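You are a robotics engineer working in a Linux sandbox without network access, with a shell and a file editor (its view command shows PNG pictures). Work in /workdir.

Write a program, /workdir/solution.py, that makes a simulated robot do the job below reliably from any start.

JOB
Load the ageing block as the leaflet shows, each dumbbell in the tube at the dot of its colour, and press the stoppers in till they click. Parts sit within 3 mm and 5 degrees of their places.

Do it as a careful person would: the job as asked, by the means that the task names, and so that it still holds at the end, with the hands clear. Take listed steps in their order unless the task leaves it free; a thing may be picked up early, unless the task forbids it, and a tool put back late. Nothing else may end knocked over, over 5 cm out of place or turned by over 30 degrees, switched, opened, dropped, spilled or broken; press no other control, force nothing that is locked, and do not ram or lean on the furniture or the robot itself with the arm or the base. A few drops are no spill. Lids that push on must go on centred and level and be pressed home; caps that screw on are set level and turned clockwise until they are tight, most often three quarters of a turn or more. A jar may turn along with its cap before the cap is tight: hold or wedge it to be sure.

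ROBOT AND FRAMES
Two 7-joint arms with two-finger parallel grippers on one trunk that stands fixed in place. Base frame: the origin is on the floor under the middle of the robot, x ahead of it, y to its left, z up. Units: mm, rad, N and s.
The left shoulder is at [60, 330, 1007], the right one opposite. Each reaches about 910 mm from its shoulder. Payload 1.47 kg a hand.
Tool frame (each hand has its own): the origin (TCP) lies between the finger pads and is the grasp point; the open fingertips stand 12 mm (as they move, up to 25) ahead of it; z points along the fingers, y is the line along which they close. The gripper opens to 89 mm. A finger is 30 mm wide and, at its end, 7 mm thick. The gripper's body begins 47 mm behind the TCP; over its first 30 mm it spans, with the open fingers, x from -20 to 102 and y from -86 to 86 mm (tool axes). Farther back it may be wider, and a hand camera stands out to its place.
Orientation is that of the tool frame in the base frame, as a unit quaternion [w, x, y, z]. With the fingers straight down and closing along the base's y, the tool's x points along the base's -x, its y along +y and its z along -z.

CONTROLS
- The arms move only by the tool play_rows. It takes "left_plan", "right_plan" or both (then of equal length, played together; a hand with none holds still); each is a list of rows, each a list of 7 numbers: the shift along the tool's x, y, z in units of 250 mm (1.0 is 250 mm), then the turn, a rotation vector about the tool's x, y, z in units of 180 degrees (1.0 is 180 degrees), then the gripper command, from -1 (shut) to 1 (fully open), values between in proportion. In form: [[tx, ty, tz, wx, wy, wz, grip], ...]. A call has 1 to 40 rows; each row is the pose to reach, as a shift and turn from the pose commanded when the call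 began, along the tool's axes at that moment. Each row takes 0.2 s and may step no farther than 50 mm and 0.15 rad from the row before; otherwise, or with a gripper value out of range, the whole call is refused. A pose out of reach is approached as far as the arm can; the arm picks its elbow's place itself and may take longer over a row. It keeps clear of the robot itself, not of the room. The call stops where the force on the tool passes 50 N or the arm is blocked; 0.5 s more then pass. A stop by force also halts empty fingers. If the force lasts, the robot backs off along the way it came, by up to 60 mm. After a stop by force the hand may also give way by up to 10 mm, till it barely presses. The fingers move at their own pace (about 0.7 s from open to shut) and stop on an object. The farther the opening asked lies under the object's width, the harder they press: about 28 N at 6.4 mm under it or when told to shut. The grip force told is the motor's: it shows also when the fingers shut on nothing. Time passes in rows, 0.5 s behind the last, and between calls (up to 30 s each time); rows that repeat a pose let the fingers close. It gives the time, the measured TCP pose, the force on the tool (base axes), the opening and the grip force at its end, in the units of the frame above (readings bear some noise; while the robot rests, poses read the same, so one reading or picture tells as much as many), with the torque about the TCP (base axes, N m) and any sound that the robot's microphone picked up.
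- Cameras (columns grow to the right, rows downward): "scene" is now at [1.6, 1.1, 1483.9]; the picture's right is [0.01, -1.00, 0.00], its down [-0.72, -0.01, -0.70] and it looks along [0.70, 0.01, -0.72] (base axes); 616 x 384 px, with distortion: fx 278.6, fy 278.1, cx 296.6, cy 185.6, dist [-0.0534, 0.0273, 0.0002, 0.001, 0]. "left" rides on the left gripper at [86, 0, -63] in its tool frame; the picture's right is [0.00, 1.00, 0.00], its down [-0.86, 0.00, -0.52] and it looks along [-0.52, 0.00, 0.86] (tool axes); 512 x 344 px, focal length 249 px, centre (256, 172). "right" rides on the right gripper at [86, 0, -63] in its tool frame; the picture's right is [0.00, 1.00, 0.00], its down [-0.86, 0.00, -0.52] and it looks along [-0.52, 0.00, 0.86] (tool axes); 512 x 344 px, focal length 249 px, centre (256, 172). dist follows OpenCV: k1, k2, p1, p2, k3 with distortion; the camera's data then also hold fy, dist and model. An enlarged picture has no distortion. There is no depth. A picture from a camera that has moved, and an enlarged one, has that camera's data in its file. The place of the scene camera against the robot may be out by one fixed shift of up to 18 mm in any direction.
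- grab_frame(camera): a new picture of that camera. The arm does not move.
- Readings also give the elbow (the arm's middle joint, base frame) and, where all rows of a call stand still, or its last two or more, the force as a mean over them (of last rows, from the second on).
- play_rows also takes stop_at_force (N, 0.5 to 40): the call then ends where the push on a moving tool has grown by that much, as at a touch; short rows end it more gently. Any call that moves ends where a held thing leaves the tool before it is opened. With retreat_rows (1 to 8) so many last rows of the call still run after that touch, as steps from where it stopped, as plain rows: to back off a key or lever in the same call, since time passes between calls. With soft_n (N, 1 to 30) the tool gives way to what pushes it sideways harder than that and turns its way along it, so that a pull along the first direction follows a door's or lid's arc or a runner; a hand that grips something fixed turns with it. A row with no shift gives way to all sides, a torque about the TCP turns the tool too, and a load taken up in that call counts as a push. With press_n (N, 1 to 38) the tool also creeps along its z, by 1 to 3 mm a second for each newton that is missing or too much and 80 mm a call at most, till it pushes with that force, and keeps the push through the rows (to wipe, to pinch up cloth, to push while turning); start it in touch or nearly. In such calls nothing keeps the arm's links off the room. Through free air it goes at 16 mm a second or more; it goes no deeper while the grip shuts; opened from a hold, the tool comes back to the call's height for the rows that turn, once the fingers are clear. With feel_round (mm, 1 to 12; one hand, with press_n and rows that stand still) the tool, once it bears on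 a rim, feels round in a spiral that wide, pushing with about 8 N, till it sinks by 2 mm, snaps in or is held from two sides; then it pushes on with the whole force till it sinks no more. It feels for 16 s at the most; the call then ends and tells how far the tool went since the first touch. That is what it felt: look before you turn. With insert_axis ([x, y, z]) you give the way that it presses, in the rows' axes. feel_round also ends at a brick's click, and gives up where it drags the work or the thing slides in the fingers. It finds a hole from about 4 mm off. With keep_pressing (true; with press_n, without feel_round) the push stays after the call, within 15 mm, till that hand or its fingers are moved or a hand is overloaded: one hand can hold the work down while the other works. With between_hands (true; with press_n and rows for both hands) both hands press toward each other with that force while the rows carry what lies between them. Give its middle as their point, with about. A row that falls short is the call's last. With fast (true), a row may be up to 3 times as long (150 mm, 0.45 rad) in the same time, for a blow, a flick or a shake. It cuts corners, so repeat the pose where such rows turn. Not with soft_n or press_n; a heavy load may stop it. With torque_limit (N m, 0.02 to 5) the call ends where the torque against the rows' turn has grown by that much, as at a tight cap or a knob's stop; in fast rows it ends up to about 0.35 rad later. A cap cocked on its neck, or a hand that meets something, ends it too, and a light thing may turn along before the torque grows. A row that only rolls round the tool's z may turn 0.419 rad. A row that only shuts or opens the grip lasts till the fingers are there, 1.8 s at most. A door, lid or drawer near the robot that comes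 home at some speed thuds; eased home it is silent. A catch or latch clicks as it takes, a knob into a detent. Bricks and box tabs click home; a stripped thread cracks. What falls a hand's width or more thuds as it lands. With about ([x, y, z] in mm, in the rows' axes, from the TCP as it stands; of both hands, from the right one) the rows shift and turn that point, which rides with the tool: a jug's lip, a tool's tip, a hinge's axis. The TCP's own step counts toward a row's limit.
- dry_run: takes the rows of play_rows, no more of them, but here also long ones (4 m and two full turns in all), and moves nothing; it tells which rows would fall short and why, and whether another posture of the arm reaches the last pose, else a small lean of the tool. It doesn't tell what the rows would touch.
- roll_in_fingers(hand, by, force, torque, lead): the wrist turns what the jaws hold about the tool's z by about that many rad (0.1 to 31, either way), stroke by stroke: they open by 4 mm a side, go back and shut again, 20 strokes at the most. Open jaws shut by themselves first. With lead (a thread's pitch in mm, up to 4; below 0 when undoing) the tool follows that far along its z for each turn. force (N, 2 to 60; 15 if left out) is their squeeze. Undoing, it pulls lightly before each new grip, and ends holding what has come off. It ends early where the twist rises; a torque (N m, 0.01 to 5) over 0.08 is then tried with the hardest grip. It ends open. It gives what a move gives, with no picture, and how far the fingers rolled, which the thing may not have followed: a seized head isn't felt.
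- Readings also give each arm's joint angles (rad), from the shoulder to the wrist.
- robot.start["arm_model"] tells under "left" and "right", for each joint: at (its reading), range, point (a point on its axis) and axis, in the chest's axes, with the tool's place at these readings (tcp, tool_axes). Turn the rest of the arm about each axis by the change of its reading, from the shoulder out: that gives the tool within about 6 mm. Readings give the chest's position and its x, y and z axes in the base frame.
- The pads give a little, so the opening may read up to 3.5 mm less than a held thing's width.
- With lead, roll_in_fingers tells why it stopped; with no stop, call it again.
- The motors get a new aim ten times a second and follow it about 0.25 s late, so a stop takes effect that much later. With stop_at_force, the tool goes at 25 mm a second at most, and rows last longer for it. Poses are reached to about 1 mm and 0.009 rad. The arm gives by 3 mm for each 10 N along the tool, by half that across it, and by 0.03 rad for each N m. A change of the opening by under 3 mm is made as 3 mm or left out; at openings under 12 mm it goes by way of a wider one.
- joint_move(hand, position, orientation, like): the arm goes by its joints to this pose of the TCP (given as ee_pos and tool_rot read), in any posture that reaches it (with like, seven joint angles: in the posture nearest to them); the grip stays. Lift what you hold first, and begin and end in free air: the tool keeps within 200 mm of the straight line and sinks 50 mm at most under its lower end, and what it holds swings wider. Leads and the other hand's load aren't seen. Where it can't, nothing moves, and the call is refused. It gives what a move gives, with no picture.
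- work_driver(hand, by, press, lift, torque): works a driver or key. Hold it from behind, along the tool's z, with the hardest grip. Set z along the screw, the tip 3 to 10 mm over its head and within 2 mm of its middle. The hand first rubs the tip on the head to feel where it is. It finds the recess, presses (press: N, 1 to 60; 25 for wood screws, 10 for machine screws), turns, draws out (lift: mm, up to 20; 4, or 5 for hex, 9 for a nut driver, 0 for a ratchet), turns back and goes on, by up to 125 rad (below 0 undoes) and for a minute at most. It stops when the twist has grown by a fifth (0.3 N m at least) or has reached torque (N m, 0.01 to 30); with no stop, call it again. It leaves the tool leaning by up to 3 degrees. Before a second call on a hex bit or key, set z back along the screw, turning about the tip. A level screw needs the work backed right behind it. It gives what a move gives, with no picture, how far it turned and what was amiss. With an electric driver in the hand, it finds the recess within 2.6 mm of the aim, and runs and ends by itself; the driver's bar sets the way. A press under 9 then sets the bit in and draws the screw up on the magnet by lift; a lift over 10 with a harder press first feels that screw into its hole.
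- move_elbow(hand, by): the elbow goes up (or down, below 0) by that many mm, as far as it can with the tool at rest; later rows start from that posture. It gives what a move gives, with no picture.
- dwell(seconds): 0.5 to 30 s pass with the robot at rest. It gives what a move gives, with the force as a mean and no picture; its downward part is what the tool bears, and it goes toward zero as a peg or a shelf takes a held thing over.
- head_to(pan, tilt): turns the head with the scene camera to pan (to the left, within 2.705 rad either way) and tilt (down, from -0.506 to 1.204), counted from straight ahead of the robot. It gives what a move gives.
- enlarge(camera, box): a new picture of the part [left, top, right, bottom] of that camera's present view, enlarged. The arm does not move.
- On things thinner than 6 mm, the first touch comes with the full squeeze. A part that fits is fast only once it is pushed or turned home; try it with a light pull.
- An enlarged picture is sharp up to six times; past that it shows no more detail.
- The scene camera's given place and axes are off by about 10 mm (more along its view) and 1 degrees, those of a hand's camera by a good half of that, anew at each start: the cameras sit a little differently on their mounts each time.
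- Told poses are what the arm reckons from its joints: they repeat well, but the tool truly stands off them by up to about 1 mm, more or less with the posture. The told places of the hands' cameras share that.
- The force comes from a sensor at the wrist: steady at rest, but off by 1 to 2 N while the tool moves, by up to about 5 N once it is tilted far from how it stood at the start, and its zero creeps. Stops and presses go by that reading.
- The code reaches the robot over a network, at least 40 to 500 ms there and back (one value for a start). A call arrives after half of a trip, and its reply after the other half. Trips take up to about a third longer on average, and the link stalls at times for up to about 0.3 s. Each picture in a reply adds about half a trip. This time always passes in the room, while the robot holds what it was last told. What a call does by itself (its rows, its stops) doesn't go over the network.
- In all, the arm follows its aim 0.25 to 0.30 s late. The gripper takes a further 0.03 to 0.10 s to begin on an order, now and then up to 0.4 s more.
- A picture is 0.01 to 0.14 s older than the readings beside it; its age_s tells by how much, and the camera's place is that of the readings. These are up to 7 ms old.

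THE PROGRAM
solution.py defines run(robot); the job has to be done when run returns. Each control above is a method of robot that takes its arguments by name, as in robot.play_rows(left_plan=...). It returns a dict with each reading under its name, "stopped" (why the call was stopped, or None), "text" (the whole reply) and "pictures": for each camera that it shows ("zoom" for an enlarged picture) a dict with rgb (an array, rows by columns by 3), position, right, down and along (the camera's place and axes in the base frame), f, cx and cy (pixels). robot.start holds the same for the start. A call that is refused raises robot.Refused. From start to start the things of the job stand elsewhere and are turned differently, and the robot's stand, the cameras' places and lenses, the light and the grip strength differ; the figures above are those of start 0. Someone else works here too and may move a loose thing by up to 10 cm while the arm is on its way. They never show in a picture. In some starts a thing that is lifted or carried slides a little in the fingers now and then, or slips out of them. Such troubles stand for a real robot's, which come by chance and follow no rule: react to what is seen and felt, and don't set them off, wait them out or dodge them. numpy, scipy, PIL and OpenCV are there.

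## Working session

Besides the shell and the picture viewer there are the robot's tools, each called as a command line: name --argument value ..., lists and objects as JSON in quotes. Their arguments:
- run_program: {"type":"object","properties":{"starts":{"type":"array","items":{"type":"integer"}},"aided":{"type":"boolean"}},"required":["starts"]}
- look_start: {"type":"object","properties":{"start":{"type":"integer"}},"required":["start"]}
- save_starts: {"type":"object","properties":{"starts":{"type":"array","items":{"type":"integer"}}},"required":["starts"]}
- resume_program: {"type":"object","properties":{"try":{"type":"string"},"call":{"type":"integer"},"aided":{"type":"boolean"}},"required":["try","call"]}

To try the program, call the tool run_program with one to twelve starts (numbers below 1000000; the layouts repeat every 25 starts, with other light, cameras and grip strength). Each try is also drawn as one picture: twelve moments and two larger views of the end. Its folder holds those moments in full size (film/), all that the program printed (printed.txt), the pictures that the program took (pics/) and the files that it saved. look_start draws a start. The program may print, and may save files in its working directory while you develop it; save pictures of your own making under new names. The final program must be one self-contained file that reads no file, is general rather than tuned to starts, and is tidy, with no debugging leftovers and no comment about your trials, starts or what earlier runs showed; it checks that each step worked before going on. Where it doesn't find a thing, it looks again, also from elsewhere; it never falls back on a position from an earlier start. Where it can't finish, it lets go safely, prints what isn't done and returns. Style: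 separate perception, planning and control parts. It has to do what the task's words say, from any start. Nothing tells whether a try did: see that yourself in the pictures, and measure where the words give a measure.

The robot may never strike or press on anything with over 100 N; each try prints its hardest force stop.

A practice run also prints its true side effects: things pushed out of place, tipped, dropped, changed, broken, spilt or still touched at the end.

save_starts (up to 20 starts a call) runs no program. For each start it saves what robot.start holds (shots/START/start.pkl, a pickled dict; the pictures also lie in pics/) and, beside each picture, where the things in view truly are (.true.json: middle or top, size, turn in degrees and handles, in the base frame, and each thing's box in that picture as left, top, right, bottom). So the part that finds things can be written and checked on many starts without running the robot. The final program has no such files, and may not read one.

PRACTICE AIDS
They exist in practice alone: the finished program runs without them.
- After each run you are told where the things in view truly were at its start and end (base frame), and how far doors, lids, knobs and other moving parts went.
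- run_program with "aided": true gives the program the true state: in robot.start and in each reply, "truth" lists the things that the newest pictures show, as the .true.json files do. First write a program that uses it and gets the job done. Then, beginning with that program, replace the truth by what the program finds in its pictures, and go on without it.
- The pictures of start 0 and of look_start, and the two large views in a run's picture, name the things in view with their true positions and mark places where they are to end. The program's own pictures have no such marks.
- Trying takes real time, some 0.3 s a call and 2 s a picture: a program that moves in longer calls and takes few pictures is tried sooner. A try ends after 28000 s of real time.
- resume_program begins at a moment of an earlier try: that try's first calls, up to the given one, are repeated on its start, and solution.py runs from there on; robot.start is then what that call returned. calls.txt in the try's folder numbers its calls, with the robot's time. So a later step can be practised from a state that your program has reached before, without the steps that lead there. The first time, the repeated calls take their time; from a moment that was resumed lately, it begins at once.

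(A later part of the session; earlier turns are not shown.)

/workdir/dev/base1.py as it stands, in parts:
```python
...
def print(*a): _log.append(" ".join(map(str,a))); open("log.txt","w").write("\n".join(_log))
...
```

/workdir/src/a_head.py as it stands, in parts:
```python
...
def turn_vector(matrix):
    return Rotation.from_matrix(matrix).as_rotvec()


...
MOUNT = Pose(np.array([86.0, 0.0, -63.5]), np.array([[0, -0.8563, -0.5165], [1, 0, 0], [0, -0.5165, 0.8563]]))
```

```bash
cd /workdir && cat src/d_ctrl.py dev/dbg.py dev/tjob.py dev/collect.py
```

```text
# ------------------------------------------------------------------- control

READY_POSTURE = [0.0, -0.3, 0.0, 1.3, 0.0, 1.0, 0.0]


class Arm:
    """One arm with its gripper: moves in base coordinates and keeps the latest readings."""

    def __init__(self, robot, side):
        self.robot, self.side = robot, side
        self.note(robot.start)
        self.grip = self.opening

    def note(self, reply):
        w, x, y, z = reply[f"{self.side}_tool_rot"]
        self.pose = Pose(np.array(reply[f"{self.side}_ee_pos"], float), Rotation.from_quat([x, y, z, w]).as_matrix())
        self.force = np.array(reply.get(f"{self.side}_mean force", reply[f"{self.side}_contact_force"]), float)
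        self.opening = reply[f"{self.side}_opening"]
        self.text = reply.get("text", "")
        self.stopped = reply.get("stopped")

    def rows(self, path):
        command = float(np.clip(2 * self.grip / FULL_OPENING - 1, -1, 1))
        return [[*(self.pose.axes.T @ (pose.position - self.pose.position) / 250).tolist(),
                 *(turn_vector(self.pose.axes.T @ pose.axes) / np.pi).tolist(), command] for pose in path]

    def play(self, path, **options):
        self.note(self.robot.play_rows(**{f"{self.side}_plan": self.rows(path)}, **options))
        return not self.stopped and "out of reach" not in self.text

    def move(self, *poses, step=35.0, **options):
        """Goes through the poses on straight lines; False if the arm was stopped or fell short."""
        for number in range(len(poses)):
            path, last = [], self.pose
            pose = poses[number]
            angle = np.linalg.norm(turn_vector(last.axes.T @ pose.axes))
            count = int(max(np.linalg.norm(pose.position - last.position) / step, angle / 0.13)) + 1
            path += [last.towards(pose, (k + 1) / count) for k in range(count)]
            if not self.play(path, **options):
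                return False
        return True

    def settle(self, pose, within=0.3):
        """Takes up what the arm stands off a pose."""
        for _ in range(3):
            if (np.linalg.norm(pose.position - self.pose.position) < within
                    and np.linalg.norm(turn_vector(self.pose.axes.T @ pose.axes)) < 0.004):
                break
            self.move(pose)

        self.grip = opening
        self.play([self.pose])

    def rest_force(self):
        self.play([self.pose] * 3)
        return self.force

    def unfold(self, pose):
        x, y, z, w = Rotation.from_matrix(pose.axes).as_quat().tolist()
        self.note(self.robot.joint_move(hand=self.side, position=pose.position.tolist(), orientation=[w, x, y, z],
                                        like=READY_POSTURE))
import pickle,time
np.set_printoptions(precision=1,suppress=True,linewidth=220)
_say=print
_logf=open('log.txt','w')
def log(*a): _logf.write(' '.join(map(str,a))+'\n');_logf.flush()

NAMES={TUBE:'ageing tube',DUMBBELL:'small dumbbell',STOPPER:'stopper',VENT:'vent pipe',THERMOMETER:'dial thermometer'}
class DA(Arm):
    hook=None
    def note(s,reply):
        Arm.note(s,reply);DA.truth=reply['truth'];DA.clock=reply['clock'];s.ff=reply[s.side+'_finger_force']
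        if s.hook: s.hook()
class T:
    def __init__(s,robot):
        s.r=robot;s.arms={k:DA(robot,k) for k in SIDES};s.active=None;s.cols={}
    def near(s,name,X):
        t=[t for t in DA.truth if t['name']==name]
        return min(t,key=lambda t:np.linalg.norm(np.array(t['centre'])-X)) if t else None
    def park(s,side): return Pose(np.array([430,380 if side=='left' else -380,1170.]),tool_axes(0.,np.radians(31)))
    def use(s,side):
        if s.active not in (None,side):
            a=s.arms[s.active];a.move(a.pose.towards(s.park(s.active),.15).at_height(max(1070,a.pose.position[2])),s.park(s.active))
        s.active=side;return s.arms[side]
    def survey(s):
        for k in SIDES: s.arms[k].unfold(s.park(k))
        for side,y in (('right',-140),('left',260)):
            a=s.use(side);a.move(Pose(np.array([600,y,1200.]),tool_axes(0.,np.radians(31))));DA.truth=s.r.grab_frame(camera=side)['truth']
        s.update(True);s.cols={(k,i):[*p,k.width/2] for k in s.stock for i,p in enumerate(s.stock[k])}
        log({k.name:len(v) for k,v in s.stock.items()},s.B,np.degrees(s.yaw))
    def update(s,first=False):
        t=s.near('ageing block',0);B=np.array([*t['centre'][:2],880.])
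        if not first and flat_distance(B,s.B)>1.5: log(DA.clock,'!! BLOCK MOVED',s.B,B,t['yaw']);s.res.append('BLOCKMOVED')
        s.B=B;s.yaw=np.radians(t['yaw']);s.R=turn(s.yaw*UP)
        if first: s.stock={k:[np.array([*t['centre'][:2],830.+k.stock_height]) for t in sorted(DA.truth,key=lambda t:-t['centre'][1]) if t['name']==n and t['centre'][1]<620] for k,n in NAMES.items()}
    def ob(s,skip):
        far=s.B[0]+125*abs(np.cos(s.yaw))+40*abs(np.sin(s.yaw))
        fixed=[[*(s.B+s.R@[x,0,0]),42] for x in range(-90,91,30)]+[[*p[:2],868,22] for p in s.stock[VENT]+s.stock[THERMOMETER]+s.stock[TUBE]]
        return Obstacles(np.array([c for key,c in s.cols.items() if key not in skip]+fixed),830.,np.array([max(far+12,745),s.B[1]]))
    def held(s,a,k,g):
        top=a.pose.position-g.offset[0]*level(np.arctan2(a.pose.axes[0,1],-a.pose.axes[1,1]))-g.offset[1]*UP
        c=top-k.length/2*UP;t=s.near(NAMES[k],c)
        return np.array(t['centre'])-c,t['tilt']
    def watch(s,a,k,g):
        st=[np.zeros(3),0];t0=DA.clock;z0=a.pose.position[2]
        def hook():
            d,tilt=s.held(a,k,g)
            if np.linalg.norm(d-st[0])>3 or abs(tilt-st[1])>2 or (a.stopped and 'push' not in a.stopped):
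                log('   !! SLIP dt %.1f dz %.0f'%(DA.clock-t0,a.pose.position[2]-z0),d,tilt,'w',a.opening,a.ff,a.force,a.stopped,[l for l in a.text.split('\n') if 'heard' in l]);st[:]=d,tilt
                s.res.append('SLIP%s%.0f/%d'%(k.name[0],d[2],tilt))
        a.hook=hook
    def transfer(s,k,j,left,mode='edge'):
        s.update();H=s.B+s.R@(HOLES[j] if k is not THERMOMETER else SMALL_HOLE)
        best=None;width=k.width if mode=='edge' else 3.;depths=k.grip_depths
        if k is DUMBBELL: depths=(s.depth,)
        for i in left:
            ob=s.ob([(k,i)]+[(kk,j+10) for kk in NAMES if k is not THERMOMETER])
            top=np.array([*H[:2],830+k.placed_height])
            if k is DUMBBELL:
                top[2]=938+s.gap+depths[0];o=np.pi/2 if mode=='edge' else 0;ty=np.radians(s.near(NAMES[k],s.stock[k][i])['yaw'])
                st=[Stop(s.stock[k][i],115,26,ob,wrapped(ty+o+np.array([0,np.pi]))),Stop(top,80,22,ob,wrapped(s.yaw+o+np.array([0,np.pi])))]
            else:
                rise={TUBE:(115,115),STOPPER:(120,40),VENT:(150,80),THERMOMETER:(60,60)}[k]
                st=[Stop(s.stock[k][i],rise[0],k.width+10,ob),Stop(top,rise[1],k.width+4,ob)]
            g=plan_grasps(width,depths,st)[0]
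            if best is None or g.cost<best[0].cost-.5: best=(g,i,top)
            if g.cost<5: break
        g,i,top=best
        if g.cost>=100 and k is DUMBBELL and not s.flip:
            s.flip=True;return s.transfer(k,j,left,'face' if mode=='edge' else 'edge')
        s.flip=False;left.remove(i)
        log(DA.clock,k.name,j,mode if k is DUMBBELL else '',f"{g.side} t{np.degrees(g.tilt):.0f} h{np.degrees(g.headings[0]):.0f}>{np.degrees(g.headings[1]):.0f} c{g.cost:.0f}")
        a=s.use(g.side);src=s.stock[k][i]
        z=max(c[2] for c in s.cols.values())+20+k.length+g.offset[1]
        a.grip=k.width+12;P=g.pose(src,g.headings[0]);zz=max(z,1040)
        a.move(a.pose.at_height(zz),P.at_height(zz))
        for attempt in range(4):
            t=s.near(NAMES[k],src-k.length/2*UP)
            if np.linalg.norm(t['centre']-(src-k.length/2*UP))>2.5 or t['tilt']>3: log('!! MOVED',src,t['centre'],t['tilt'],t['yaw']);s.res.append('MOVED'+k.name[0])
            assert t['tilt']<8
            src=np.array([*t['centre'][:2],src[2]]);P=g.pose(src,g.headings[0]);a.grip=k.width+12
            a.move(P.shifted(25*UP));a.settle(P.shifted(25*UP))
            t=s.near(NAMES[k],src-k.length/2*UP)
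            if flat_distance(t['centre'],src)>2: continue
            ok=a.move(P,step=8,stop_at_force=5);a.settle(P)
            a.set_grip(k.width-4 if k is STOPPER else max(width-7,0));log('   grip',a.opening,a.ff)
            s.watch(a,k,g)
            for h in (12,25,40,60,90): a.move(P.shifted(h*UP),step=12)
            a.move(P.at_height(z));d,tilt=s.held(a,k,g)
            if np.linalg.norm(d)<4 and tilt<3: break
            if np.linalg.norm(d)>40: a.hook=None;continue
            log('   put back');a.move(P.shifted(-d),step=8,stop_at_force=5);a.hook=None;a.set_grip(k.width+12)
        del s.cols[k,i]
        Q=g.pose(top,g.headings[1]);A0=a.pose
        for f in (.33,.66,1): a.move(A0.towards(Q.at_height(z),f))
        s.update();H=s.B+s.R@(HOLES[j] if k is not THERMOMETER else SMALL_HOLE)
        if k in (DUMBBELL,STOPPER,VENT):
            t=s.near(NAMES[STOPPER if k is VENT else TUBE],H+(55 if k is VENT else 8)*UP);assert flat_distance(t['centre'],H)<5
            H=np.array(t['centre'],float)
        top=np.array([*H[:2],top[2]]);Q=g.pose(top,g.headings[1])
        d,tilt=s.held(a,k,g);assert np.linalg.norm(d)<30
        mouth={TUBE:880,DUMBBELL:938,STOPPER:938,VENT:952.5,THERMOMETER:880}[k]
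        A=Q.at_height(mouth+k.length+g.offset[1]+6-d[2])
        a.move(A);a.settle(A);d,tilt=s.held(a,k,g);assert np.linalg.norm(d)<30
        if k is DUMBBELL: d[2]=0
        Q=Q.shifted(-d);a.move(A.shifted(-d*[1,1,0]))
        ok=a.move(Q.shifted(1.0*UP if k is STOPPER else 0),step=8,stop_at_force=4)
        if not ok and k is not DUMBBELL and a.pose.position[2]>Q.position[2]+3: log('   touch',a.pose.position-Q.position);ok=a.move(Q,step=8,stop_at_force=9)
        if k is DUMBBELL: a.settle(Q);a.rest_force();log('   in',s.held(a,k,g),turn_vector(a.pose.axes.T@Q.axes)*1e3)
        assert abs(a.pose.position[2]-Q.position[2])<6
        a.hook=None;a.set_grip(width+(9 if k is DUMBBELL else 5))
        a.move(a.pose.shifted(25*UP),step=10)
        if k is STOPPER: s.press(a,g,top)
        a.move(a.pose.shifted(20*UP))
        c=np.array([*H[:2],830+k.placed_height-k.length/2]);t=s.near(NAMES[k],c)
        log('   placed',np.array(t['centre'])-c,t['tilt'],t['yaw'])
        if k is DUMBBELL: s.res.append(f"{mode}{np.degrees(g.tilt):.0f}:{t['tilt']}")
        else: s.cols[k,j+10]=[*top,k.width/2]
        if k in (STOPPER,VENT):
            t=s.near(NAMES[DUMBBELL],np.array([*H[:2],879]));s.res.append(f"{k.name[0]}{j}:{t['tilt']}")
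    def press(s,a,g,top):
        a.set_grip(14)
        tip=finger_length(14);ahead=tip*np.sin(g.tilt)-15*np.cos(g.tilt);below=tip*np.cos(g.tilt)+15*np.sin(g.tilt)
        P=Pose(top-ahead*level(g.headings[1])+(below+3)*UP,tool_axes(g.headings[1],g.tilt))
        a.move(P);a.settle(P);zero=a.rest_force();z0=a.pose.position[2]
        shift=-6*UP;side=np.zeros(3);total=np.zeros(3);F=[]
        for n in range(14):
            a.play([a.pose.shifted(shift*.5),a.pose.shifted(shift)]+[a.pose.shifted(shift)]*2);f=a.force-zero;total+=shift;F.append(f)
            if 'snap' in a.text or f[2]>32 or a.pose.position[2]<P.position[2]-9: break
            down=4.5
            side=(total*[1,1,0]+.5*f*[1,1,0])*down/max(-total[2]-2,3.5)
            shift=side+.5*f*[1,1,0]-down*UP
        log('   press',*F,a.pose.position-P.position)
        s.res.append('snap%.0f'%f[2] if 'snap' in a.text else 'NOSNAP')
        a.play([a.pose.shifted(-total*k/8) for k in range(1,9)])
    def run(s):
        s.res=[];s.flip=False
        s.survey();s.depth,s.gap=8,2;done=[]
        for k in KINDS:
            n=len(s.stock[k]);left=list(range(n))
            sh=SHOULDERS['left' if k in(TUBE,DUMBBELL) else 'right']
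            order=sorted(range(4),key=lambda i:-flat_distance(s.B+s.R@HOLES[i],sh))[:n] if k is not VENT else done[:n]
            if k is STOPPER: done=order
            for j in order:
                s.transfer(k,j,left if k is not DUMBBELL else [[2,0,3,1][j]],('edge','face')[j%2] if k is DUMBBELL else 'edge')
KINDS=list(NAMES)[:4]
def run(robot):
    t=T(robot)
    try: t.run()
    except Exception as e:
        import traceback;log(traceback.format_exc());_say('EXC',repr(e)[:60])
    _say(*getattr(t,'res',[]))

SN=[]
def run(robot):
    r=np.radians
    class DA(Arm):
        def note(s,reply):
            Arm.note(s,reply);s.q=reply[s.side+'_joint angles'];s.el=reply[s.side+'_elbow']
    arms={k:DA(robot,k) for k in SIDES}
    park=lambda side:Pose(np.array([430,380 if side=='left' else -380,1170.]),tool_axes(0.,r(31)))
    for k in SIDES: arms[k].unfold(park(k))
    seen={}
    def snap(a,tag,X=None,size=80):
        if X is None: rep=robot.grab_frame(camera=a.side);pic=rep['pictures'][a.side]
        else:
            c=(np.array(X)-a.pose.position-a.pose.axes@MOUNT.position)@(a.pose.axes@MOUNT.axes)
            u=c[:2]/c[2]*248.7+[256,172];h=min(max(size/2/c[2]*248.7,29),170);u=np.clip(u,[h*1.488,h],[512-h*1.488,344-h])
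            rep=robot.enlarge(camera=a.side,box=[float(v) for v in (u[0]-h*1.488,u[1]-h,u[0]+h*1.488,u[1]+h)]);pic=rep['pictures']['zoom']
        for t in rep['truth']: seen[(t['name'],*t['centre'])]=t
        SN.append(dict(tag=tag,side=a.side,pic=pic,pose=(a.pose.position,a.pose.axes),truth=rep['truth'],w=a.opening,X=X))
        log(tag,a.side,np.round(a.q,1),a.el,'SHORT' if 'out of reach' in a.text else '')
    def go(a,P):
        a.move(P);a.play([a.pose])
    get=lambda n:sorted([np.array(t['centre']) for t in seen.values() if t['name']==n and t['centre'][1]<620],key=lambda c:-c[1])
    for side,sg in (('left',1),('right',-1)):
        a=arms[side];go(a,Pose(np.array([590,sg*120,1200.]),tool_axes(-sg*.3,r(31))));snap(a,'over')
        B=get('ageing block')[0]*[1,1,0]+880*UP
        ob=Obstacles(np.array([[*(B+[0,sg*y,0])[:2],940,120] for y in (250,350)]),830.,np.array([max(B[0]+140,745),B[1]]))
        for sw,ti,sh in ((0,31,0),(0,31,70),(0,31,-70),(-50,31,0),(-35,50,0),(0,58,0),(35,50,0),(50,31,0),(0,15,0)):
            P=plan_view(side,B,240,ob,r(sw),r(ti));go(a,P.shifted(sh*P.axes[:,1]));snap(a,'cal')
        for dy in (150,280,410):
            go(a,plan_view(side,np.array([650,B[1]+sg*dy,880]),290,ob));snap(a,'survey')
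        ob=Obstacles(np.zeros((0,4)),830.,ob.leaflet)
        for k,n in ((TUBE,'ageing tube'),(DUMBBELL,'small dumbbell'))*(sg>0)+((STOPPER,'stopper'),(VENT,'vent pipe'),(THERMOMETER,'dial thermometer'))*(sg<0):
            cs=get(n)
            for i,(sw,ti) in zip((0,-1),((0,31),(35*sg,52))):
                top=cs[i]*[1,1,0]+(830+k.stock_height)*UP;o=top-SHOULDERS[side];h=np.arctan2(o[1],o[0])+r(sw)
                if k is DUMBBELL: h=r([t['yaw'] for t in seen.values() if t['name']==n][0]+(90 if i==0 else 0));ti=31
                g=Grasp(side,r(ti),grip_offset(k.width,k.grip_depths[0],r(ti)),(h,),0)
                P=g.pose(top,h).shifted((k.grip_depths[0]+45)*UP)
                a.move(a.pose.at_height(1050),P.at_height(1050));go(a,P);snap(a,k.name,top-10*UP,80)
        a.move(a.pose.at_height(1070),park(side))
    pickle.dump((SN,list(seen.values())),open('data.pkl','wb'))
```

```bash
cd /workdir && cat dev/p0.py dev/snaps.py; cat runs/017_start25/log.txt | head -50; ls runs/017_start25 runs/017_start25/pics | head -30
```

```text
import numpy as np, cv2
from scipy import ndimage
from scipy.optimize import least_squares
from scipy.spatial.transform import Rotation
UP=np.array([0.,0.,1.])
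def rot(v): return Rotation.from_rotvec(v).as_matrix()
def rot_z(a): return rot([0,0,a])
class View:
    def __init__(s,pic,corr=np.zeros(6)):
        s.rgb=np.asarray(pic['rgb'],np.float32)
        s.told_p=np.array(pic['position'],float)
        u,_,vt=np.linalg.svd(np.column_stack([pic['right'],pic['down'],pic['along']]))
        s.told_R=u@vt
        s.f=float(pic['f']);s.c=np.array([pic['cx'],pic['cy']],float)-PIX
        s.correct(corr)
    def correct(s,corr):
        s.p=s.told_p+s.told_R@corr[:3]; s.R=s.told_R@rot(corr[3:])
    def project(s,X):
        c=(X-s.p)@s.R
        return c[...,:2]/np.maximum(c[...,2:],1.)*s.f+s.c
    def rays(s,uv):
        xy=(uv-s.c)/s.f
        return np.concatenate([xy,np.ones_like(xy[...,:1])],-1)@s.R.T
    def on_plane(s,uv,z):
        d=s.rays(uv); return s.p+d*((z-s.p[2])/d[...,2])[...,None]
    def inside(s,uv,m=1):
        h,w=s.rgb.shape[:2]
        return (uv[...,0]>m)&(uv[...,0]<w-1-m)&(uv[...,1]>m)&(uv[...,1]<h-1-m)
    def sample(s,uv,img=None):
        img=s.rgb if img is None else img
        return cv2.remap(img,uv[...,0].astype('f4'),uv[...,1].astype('f4'),cv2.INTER_LINEAR,borderMode=cv2.BORDER_REPLICATE)
    def ortho(s,z,xs,ys):
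        X=np.stack(np.broadcast_arrays(xs[:,None],ys[None,:],z),-1)
        uv=s.project(X); return s.sample(uv),s.inside(uv)
PIX=0.5
def circle(c,r,n=32):
    a=np.arange(n)*2*np.pi/n; N=np.column_stack([np.cos(a),np.sin(a),0*a])
    return np.asarray(c)+r*N,N
def find_edges(view,X,N,reach,weights=None):
    uv=view.project(X); 
    T=np.cross(UP,N); t=view.project(X+T*.5)-uv; t/=np.linalg.norm(t,axis=1,keepdims=True)+1e-9
    n=np.column_stack([t[:,1],-t[:,0]]); d=view.project(X+N*.5)-uv; n*=np.sign((n*d).sum(1))[:,None]
    k=np.arange(-reach-3,reach+3.01,.5)
    prof=np.mean([view.sample(uv[:,None]+n[:,None]*k[None,:,None]+t[:,None]*j) for j in (-1,0,1)],0)
    g=ndimage.gaussian_filter1d(prof,2.,axis=1,order=1,mode='nearest')*2
    g=np.linalg.norm(g,axis=2) if weights is None else g@np.asarray(weights)
    w=np.exp(-.5*(k/reach)**2)*(abs(k)<=reach)
    peak=(g>=np.roll(g,1,1))&(g>np.roll(g,-1,1))
    i=np.clip(np.argmax(g*w*peak,1),1,len(k)-2); r=np.arange(len(X))
    a,b,c=g[r,i-1],g[r,i],g[r,i+1]
    off=k[i]+.25*(a-c)/np.minimum(a-2*b+c,-1e-6)
    ok=peak[r,i]&(abs(k[i])<=reach)&view.inside(uv,reach+2)
    return uv+n*off[:,None],n,np.where(ok,b,0.)
HOLES=np.array([[-100,8,0],[-50,8,0],[0,8,0],[50,8,0.]])
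DOTS=HOLES+[0,-34,0]
def disc(r,step,r0=-1):
    n=int(np.ceil(r/step)); a=np.hypot(*np.mgrid[-n:n+1,-n:n+1])*step
    k=((a<=r)&(a>r0)).astype('f4'); return k/k.sum()
def find_block(view):
    st=2.5; xs=np.arange(380,950,st); ys=np.arange(-600,700,st)
    im,ok=view.ortho(880.,xs,ys); g=im.mean(2)
    a=cv2.filter2D(g,-1,disc(12,st)); b=cv2.filter2D(g,-1,disc(23,st,18))
    sd=np.sqrt(np.maximum(cv2.filter2D(g*g,-1,disc(23,st,18))-b*b,0))
    h=np.clip((b-a-sd)/(b+a+10),0,1)*ok
    pk=np.argwhere((h==ndimage.maximum_filter(h,9))&(h>.15))
    best=(0,None)
    for i in pk:
        for yaw in np.radians(np.arange(0,360,2)):
            R=rot_z(yaw); c=np.array([xs[i[0]],ys[i[1]],880.])-R@HOLES[2]
            P=c+HOLES@R.T; ij=np.round((P[:,:2]-[xs[0],ys[0]])/st).astype(int)
            if (ij<0).any() or (ij>=h.shape).any(): continue
            s=h[ij[:,0],ij[:,1]].sum()
            if s<1: continue
            Q=c+np.array([[85,8,0],[110,-20,0],[85,-20,0],[110,28,0],[-75,-26,0],[-25,-26,0],[25,-26,0]])@R.T
            v=view.sample(view.project(Q)[None])[0].mean(1)
            s+=min(v.min()/b[i[0],i[1]],1)*2
            if s>best[0]: best=(s,np.array([c[0],c[1],yaw]))
    return best
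def block_model():
    X=[];N=[];K=[]
    for k,c in enumerate(DOTS):
        x,n=circle(c,9,24);X.append(x);N.append(n);K+=[k]*24
    for n,h,l in (((1,0),125,40),((-1,0),125,40),((0,1),40,125),((0,-1),40,125)):
        t=np.arange(-l+5,l-4,5.); n3=np.array([*n,0.]); X.append(n3*h+np.cross(UP,n3)*t[:,None]);N.append(np.tile(n3,(len(t),1)));K+=[4]*len(t)
    return np.vstack(X),np.vstack(N),np.array(K)
BX,BN,BK=block_model()
def place(pose,X,z=880.): return X@rot_z(pose[2]).T+[pose[0],pose[1],z]
def block_edges(view,pose,reach):
    X=place(pose,BX);N=BN@rot_z(pose[2]).T
    uv,n,s=find_edges(view,X,N,reach)
    o=BK==4
    uv[o],n[o],s[o]=find_edges(view,X[o],N[o],reach,[-.58]*3)
    ok=s>3
    return uv[ok],n[ok],ok
def fit_block(view,pose):
    q=np.array([*pose,0,0,880])
    for reach in (7,4,2.5):
        uv,n,ok=block_edges(view,q,reach)
        def res(q): return np.r_[((view.project(place(q,BX[ok]+BN[ok]*np.where(BK[ok]==4,q[3],q[4])[:,None],q[5]))-uv)*n).sum(1),q[3],q[4]]
        s=least_squares(res,q,loss='cauchy',f_scale=reach/6,x_scale=[1,1,.01,1,1,1]);q=s.x
    return q,np.mean(abs(s.fun)<.6)*ok.mean()
def calibrate(views,poses,sig=(.25,.0007),zs=0.3):
    for v in views: v.correct(np.zeros(6))
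    obs=[]
    for v,p in zip(views,poses):
        q,good=fit_block(v,p)
        v2=View.__new__(View);v2.__dict__=dict(v.__dict__);v2.p=v.p+[0,0,880-q[5]]
        obs.append(block_edges(v2,q,3))
    n=len(views)
    def res(x):
        out=[x[:3]/5*.3,x[3:6]/.01*.3,[(x[9]-880)/zs*.3]]
        for k,(v,(uv,nn,ok)) in enumerate(zip(views,obs)):
            e=x[12+6*k:18+6*k]
            v.correct(x[:6]+e)
            out.append(((v.project(place(x[6:9],BX[ok]+BN[ok]*np.where(BK[ok]==4,x[10],x[11])[:,None],x[9]))-uv)*nn).sum(1))
            out.append(np.r_[e[:3]/sig[0],e[3:]/sig[1]]*.3)
        return np.concatenate(out)
    x=np.r_[np.zeros(6),poses[0],880,0,0,np.zeros(6*n)]
    sc=np.r_[1,1,1,.005,.005,.005,1,1,.01,1,1,1,np.tile([1,1,1,.005,.005,.005],n)]
    s=least_squares(res,x,loss='soft_l1',f_scale=1,x_scale=sc)
    s=least_squares(res,s.x,loss='cauchy',f_scale=.5,x_scale=sc)
    return s.x,s.fun
import pickle,sys,cv2,numpy as np
o=pickle.load(open(sys.argv[1]+'/data.pkl','rb'))
cols=int(sys.argv[2]);sc=float(sys.argv[3])
sel=eval(sys.argv[4]) if len(sys.argv)>4 else range(len(o))
ims=[]
for k in sel:
    x=o[k];im=np.ascontiguousarray(x['pic']['rgb'][...,::-1]);im=cv2.resize(im,(int(512*sc),int(344*sc)),interpolation=cv2.INTER_AREA if sc<1 else cv2.INTER_CUBIC)
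    cv2.putText(im,f"{k} {x['tag']}",(4,16),0,.55,(0,255,255),1);ims.append(im)
while len(ims)%cols: ims.append(ims[0]*0)
cv2.imwrite('pics/s.png',np.vstack([np.hstack(ims[i:i+cols]) for i in range(0,len(ims),cols)]))
over left [ 1.3 -0.1 -0.8  1.6 -0.2  1.   0.2] [100.0, 334.0, 1302.2] 
cal left [ 1.2 -0.  -0.9  2.1 -0.   0.5  0. ] [109.0, 319.8, 1300.1] 
cal left [ 1.2  0.  -0.8  2.1 -0.1  0.5  0.2] [111.1, 303.0, 1299.2] 
cal left [ 1.   0.  -0.9  2.1  0.2  0.5 -0.2] [114.1, 320.0, 1300.0] 
cal left [ 0.8  0.3 -0.8  1.8  0.8  1.1 -1.5] [166.1, 276.1, 1280.1] 
cal left [ 0.9 -0.  -0.8  2.2  1.1  0.6 -1.6] [104.9, 336.1, 1300.9] 
cal left [ 0.3 -0.1 -0.1  2.2  3.1 -0.1 -3.1] [89.0, 323.0, 1302.9] 
cal left [ 0.3 -0.1 -0.1  2.2  3.1 -0.1 -3.1] [89.0, 323.0, 1302.9] 
cal left [-1.5 -1.   1.5  1.7  0.8  1.1  0.5] [102.1, 77.0, 1159.0] 
cal left [-2.  -0.7  1.8  1.4  0.8  1.3 -0.4] [190.9, 166.0, 1217.8] 
survey left [-1.4 -0.6  1.2  2.   0.8  0.9 -0.5] [89.8, 178.2, 1261.0] 
survey left [-1.7 -0.5  1.3  2.   0.8  0.8 -0.5] [124.9, 209.0, 1271.0] 
survey left [-2.1 -0.5  1.5  1.9  0.7  0.8 -0.4] [173.0, 243.9, 1268.8] 
tube left [-2.4 -0.6  2.   1.7  0.9  0.8 -0.5] [227.0, 239.1, 1236.0] 
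tube left [-1.7 -1.   1.6  2.   0.9  0.4  0.3] [145.0, 87.9, 1157.0] 
dumbbell left [-2.2 -0.3  1.9  2.   0.8  0.7 -0.9] [162.0, 279.1, 1282.0] 
dumbbell left [-2.7 -0.5  2.3  1.5  0.9  1.6 -2.1] [238.9, 283.0, 1240.0] 
over right [-1.1 -0.3  1.3  1.6  0.4  1.1 -0.2] [70.1, -242.1, 1290.9] 
cal right [-1.8 -0.7  2.2  1.3  0.8  0.8 -0.4] [156.2, -130.9, 1205.9] 
cal right [-2.  -0.7  2.2  1.3  0.8  0.9 -0.5] [182.9, -143.0, 1203.1] 
cal right [-1.7 -0.7  2.2  1.3  0.7  0.8 -0.3] [135.1, -117.1, 1201.1] 
cal right [-1.7 -1.   2.   1.1  0.7  1.   0.4] [149.1, -88.0, 1156.0] 
cal right [-1.3 -1.   1.8  1.6  0.6  0.6  0.5] [49.8, -73.1, 1155.9] 
cal right [-1.3 -0.8  1.8  1.9  1.9  0.5 -1.2] [53.1, -101.1, 1196.9] 
cal right [-1.9 -0.8  1.9  1.5  1.6  1.2 -1.6] [170.1, -127.1, 1196.1] 
cal right [-2.  -1.   1.9  1.   1.4  1.4 -1.2] [212.9, -123.1, 1155.0] 
cal right [-1.7 -1.   1.7  1.3  1.3  1.1 -0.6] [137.8, -81.0, 1150.0] 
survey right [-1.5 -0.9  1.5  1.7  1.2  1.2 -0.6] [93.1, -98.9, 1192.1] 
survey right [-1.4 -0.9  1.3  1.9  1.2  1.1 -0.7] [83.0, -110.0, 1206.1] 
survey right [-1.5 -0.9  1.2  2.   1.1  1.1 -0.8] [98.0, -119.2, 1213.0] 
stopper right [-1.4 -1.   1.6  2.1  1.4  0.9 -0.9] [60.9, -85.0, 1176.1] 
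stopper right [-1.4 -1.4  1.6  2.2  1.5  0.6 -0.1] [52.1, -35.0, 1046.9] 
vent pipe right [-1.6 -1.   1.6  1.7  1.3  1.  -0.7] [125.0, -89.0, 1170.0] 
vent pipe right [-1.5 -1.4  1.5  2.   1.4  0.6  0. ] [100.1, -40.0, 1058.9] 
thermometer right [-1.8 -0.9  1.6  1.8  1.3  1.  -0.7] [171.9, -114.9, 1179.1] 
thermometer right [-1.6 -1.4  1.5  1.9  1.3  0.7  0. ] [122.1, -43.9, 1062.9] 
runs/017_start25:
calls.txt
data.pkl
film
film.png
log.txt
pics
printed.txt
solution.py

runs/017_start25/pics:
000_left.json
000_left.png
000_right.json
000_right.png
000_scene.json
000_scene.png
006_left.json
006_left.png
010_left.json
010_left.png
013_left.json
013_left.png
017_left.json
017_left.png
020_left.json
020_left.png
024_left.json
024_left.png
027_left.json
```

```bash
cd /workdir && python3 dev/snaps.py runs/017_start25 4 0.9 "list(range(0,17))"
```

```text
Traceback (most recent call last):
  File "/workdir/dev/snaps.py", line 7, in <module>
    x=o[k];im=np.ascontiguousarray(x['pic']['rgb'][...,::-1]);im=cv2.resize(im,(int(512*sc),int(344*sc)),interpolation=cv2.INTER_AREA if sc<1 else cv2.INTER_CUBIC)
                                   ~^^^^^^^
TypeError: list indices must be integers or slices, not str
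```

```bash
cd /workdir && sed -i "s#^cols=#o=o[0] if isinstance(o,tuple) else o\ncols=#" dev/snaps.py && python3 dev/snaps.py runs/017_start25 4 0.9 "list(range(0,17))"
```

```text
(no output)
```

View /workdir/pics/s.png

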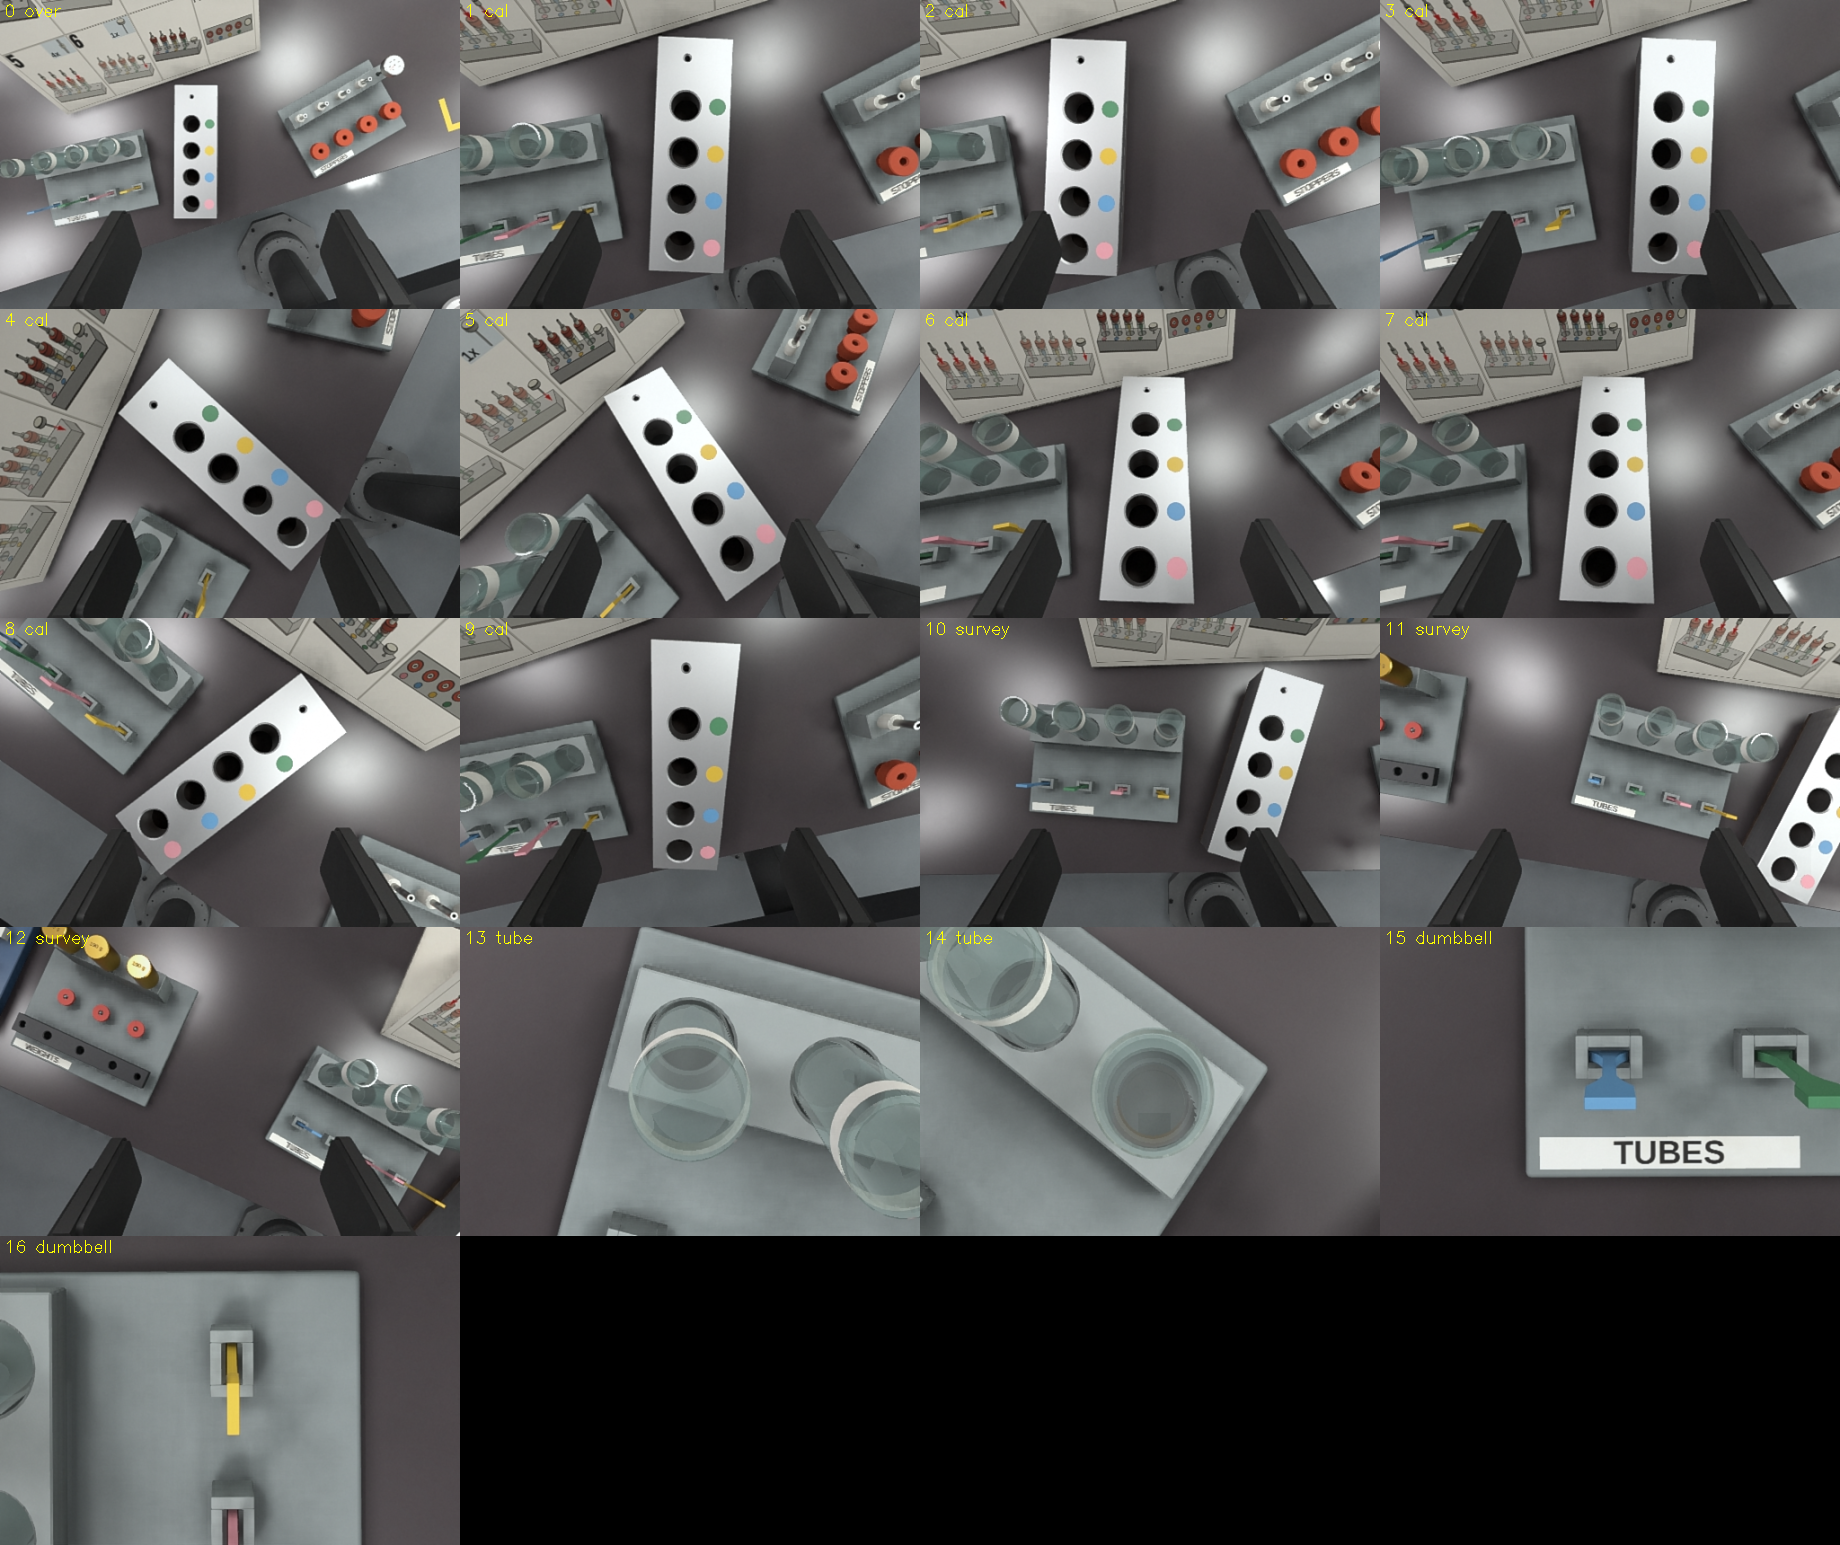

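```bash
cd /workdir && python3 dev/snaps.py runs/017_start32 4 0.9 "[0,11,13,15,17,18,27,28,29,30,31,32,33,34,35]"; grep -n "stopped\|Refused\|blocked" runs/017_start25/calls.txt | head; sed -n 20,32p runs/017_start25/calls.txt | cut -c1-250
```

```text
20 25.6 s grab_frame
21 28.2 s play_rows
22 29.3 s play_rows
23 29.6 s grab_frame
24 30.7 s play_rows
25 31.6 s play_rows
26 31.9 s grab_frame
27 36.0 s play_rows
28 37.0 s play_rows
29 37.2 s grab_frame
30 39.7 s play_rows
31 40.7 s play_rows
32 40.9 s grab_frame
```

View /workdir/pics/s.png

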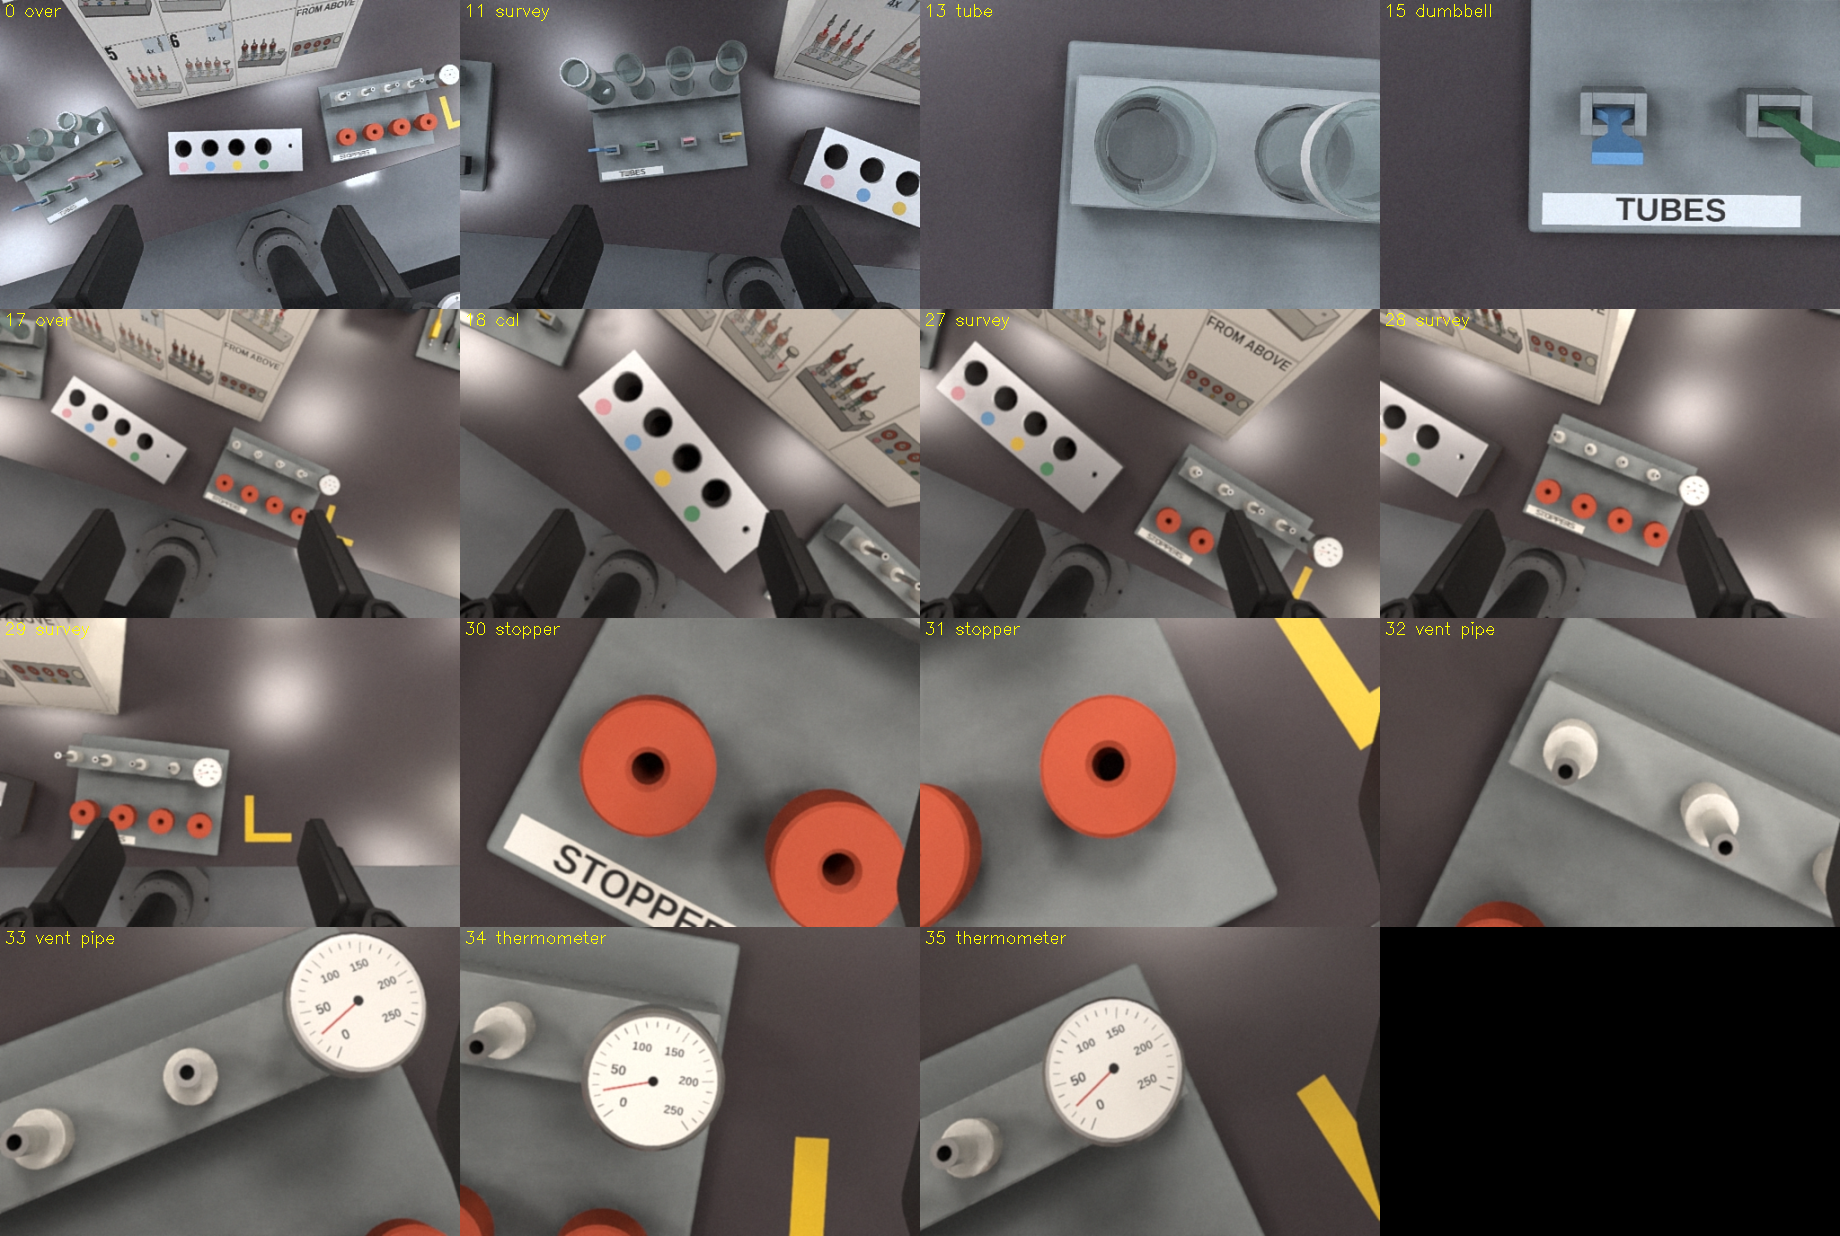

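```bash
cd /workdir && cat > /tmp/a.py <<'E'
import pickle,numpy as np,glob
exec(open('src/a_head.py').read())
np.set_printoptions(precision=3,suppress=True,linewidth=200)
for d in sorted(glob.glob('runs/017*')):
    S,T=pickle.load(open(d+'/data.pkl','rb'))
    for k in (1,13,30):
        s=S[k];p=s['pic'];P,A=s['pose']
        C=np.column_stack([p['right'],p['down'],p['along']])
        if d.endswith('25') or k==1: print(d[-7:],k,A.T@(p['position']-P),turn_vector(MOUNT.axes.T@A.T@C),p['f'],p['cx'],p['cy'],p['rgb'].shape, list(p)if k==13 else '')
S,T=pickle.load(open('runs/017_start25/data.pkl','rb'))
print(set(t['name'] for t in T));print([t for t in T if t['name'] in('dial thermometer','tube rack','ageing block')][:3])
import glob
st=pickle.load(open(sorted(glob.glob('shots/*/start.pkl'))[0],'rb'))
for j in st['arm_model']['left']['joints'] if 'joints' in st['arm_model']['left'] else st['arm_model']['left'].items(): print(j)
E
python3 /tmp/a.py; grep -rn "dry_run" runs/*/solution.py | head -3
```

```text
start10 1 [ 86.223   0.603 -62.942] [-0.001 -0.    -0.   ] 248.7 256.0 172.0 (344, 512, 3) 
start11 1 [ 85.759  -0.584 -63.261] [-0.001 -0.001  0.002] 248.7 256.0 172.0 (344, 512, 3) 
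start25 1 [ 85.681   0.064 -63.545] [ 0.001 -0.001  0.001] 248.7 256.0 172.0 (344, 512, 3) 
start25 13 [ 85.619  -0.62  -63.291] [ 0. -0.  0.] 787.0 260.1 -0.6 (344, 512, 3) ['position', 'right', 'down', 'along', 'f', 'cx', 'cy', 'age_s', 'rgb']
start25 30 [ 85.803  -0.738 -64.3  ] [-0.  0.  0.] 784.6 254.6 -5.6 (344, 512, 3) 
start26 1 [ 84.175  -0.897 -60.765] [-0. -0.  0.] 248.7 256.0 172.0 (344, 512, 3) 
start27 1 [ 85.297  -0.051 -63.534] [-0.003 -0.    -0.   ] 248.7 256.0 172.0 (344, 512, 3) 
start28 1 [ 85.827  -0.403 -63.182] [-0.002  0.     0.002] 248.7 256.0 172.0 (344, 512, 3) 
start29 1 [ 85.359   0.035 -63.457] [-0.002 -0.    -0.   ] 248.7 256.0 172.0 (344, 512, 3) 
start32 1 [ 85.914  -0.021 -63.196] [-0.001  0.    -0.002] 248.7 256.0 172.0 (344, 512, 3) 
start33 1 [ 86.674  -0.089 -62.334] [-0.001  0.001  0.001] 248.7 256.0 172.0 (344, 512, 3) 
{'small dumbbell', 'vent pipe', 'parts board', 'dial thermometer', 'ageing block', 'third island drawer', 'ageing tube', 'leaflet', 'stopper'}
[{'name': 'ageing block', 'centre': [656.0, 165.0, 855.0], 'size': [250.0, 80.0, 50.0], 'yaw': -18.0, 'tilt': 0, 'foot_top_z': [830.0, 880.0]}, {'name': 'dial thermometer', 'centre': [695.0, -214.0, 875.0], 'size': [36.0, 36.0, 73.0], 'yaw': -78.0, 'tilt': 2, 'foot_top_z': [837.0, 912.0]}]
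('at', [-0.47665, -0.27192, -0.37298, 1.87728, -0.09809, 1.51983, 2.31291])
('range', [[-3.05433, 3.05433], [-2.02458, 2.05949], [-3.05433, 3.05433], [-0.05236, 3.15905], [-3.05433, 3.05433], [-1.65806, 3.10669], [-3.05433, 3.05433]])
('point', [[60.0, 330.0, 0.0], [60.0, 330.0, 0.0], [-9.9, 293.9, 282.2], [23.1, 332.5, 295.4], [250.6, 593.4, 354.5], [250.6, 593.4, 354.5], [301.7, 649.5, 257.5]])
('axis', [[0.0, 0.0, -1.0], [-0.4588, 0.8886, 0.0], [0.2387, 0.1232, -0.9632], [-0.7391, 0.6665, -0.0979], [-0.6726, -0.7382, 0.0521], [-0.7392, 0.6735, -0.0001], [0.0007, 0.001, 1.0]])
('slides', [False, False, False, False, False, False, False])
('tcp', [301.6, 649.3, 107.7])
('tool_axes', [[-1.0, -0.0032, 0.0007], [-0.0032, 1.0, -0.001], [-0.0007, -0.001, -1.0]])
runs/004_start0/solution.py:50:    print(robot.dry_run(right_plan=[[0,-1,0,0,0,0,1],[0,-2,0,0,0,0,1]])['text'])
```

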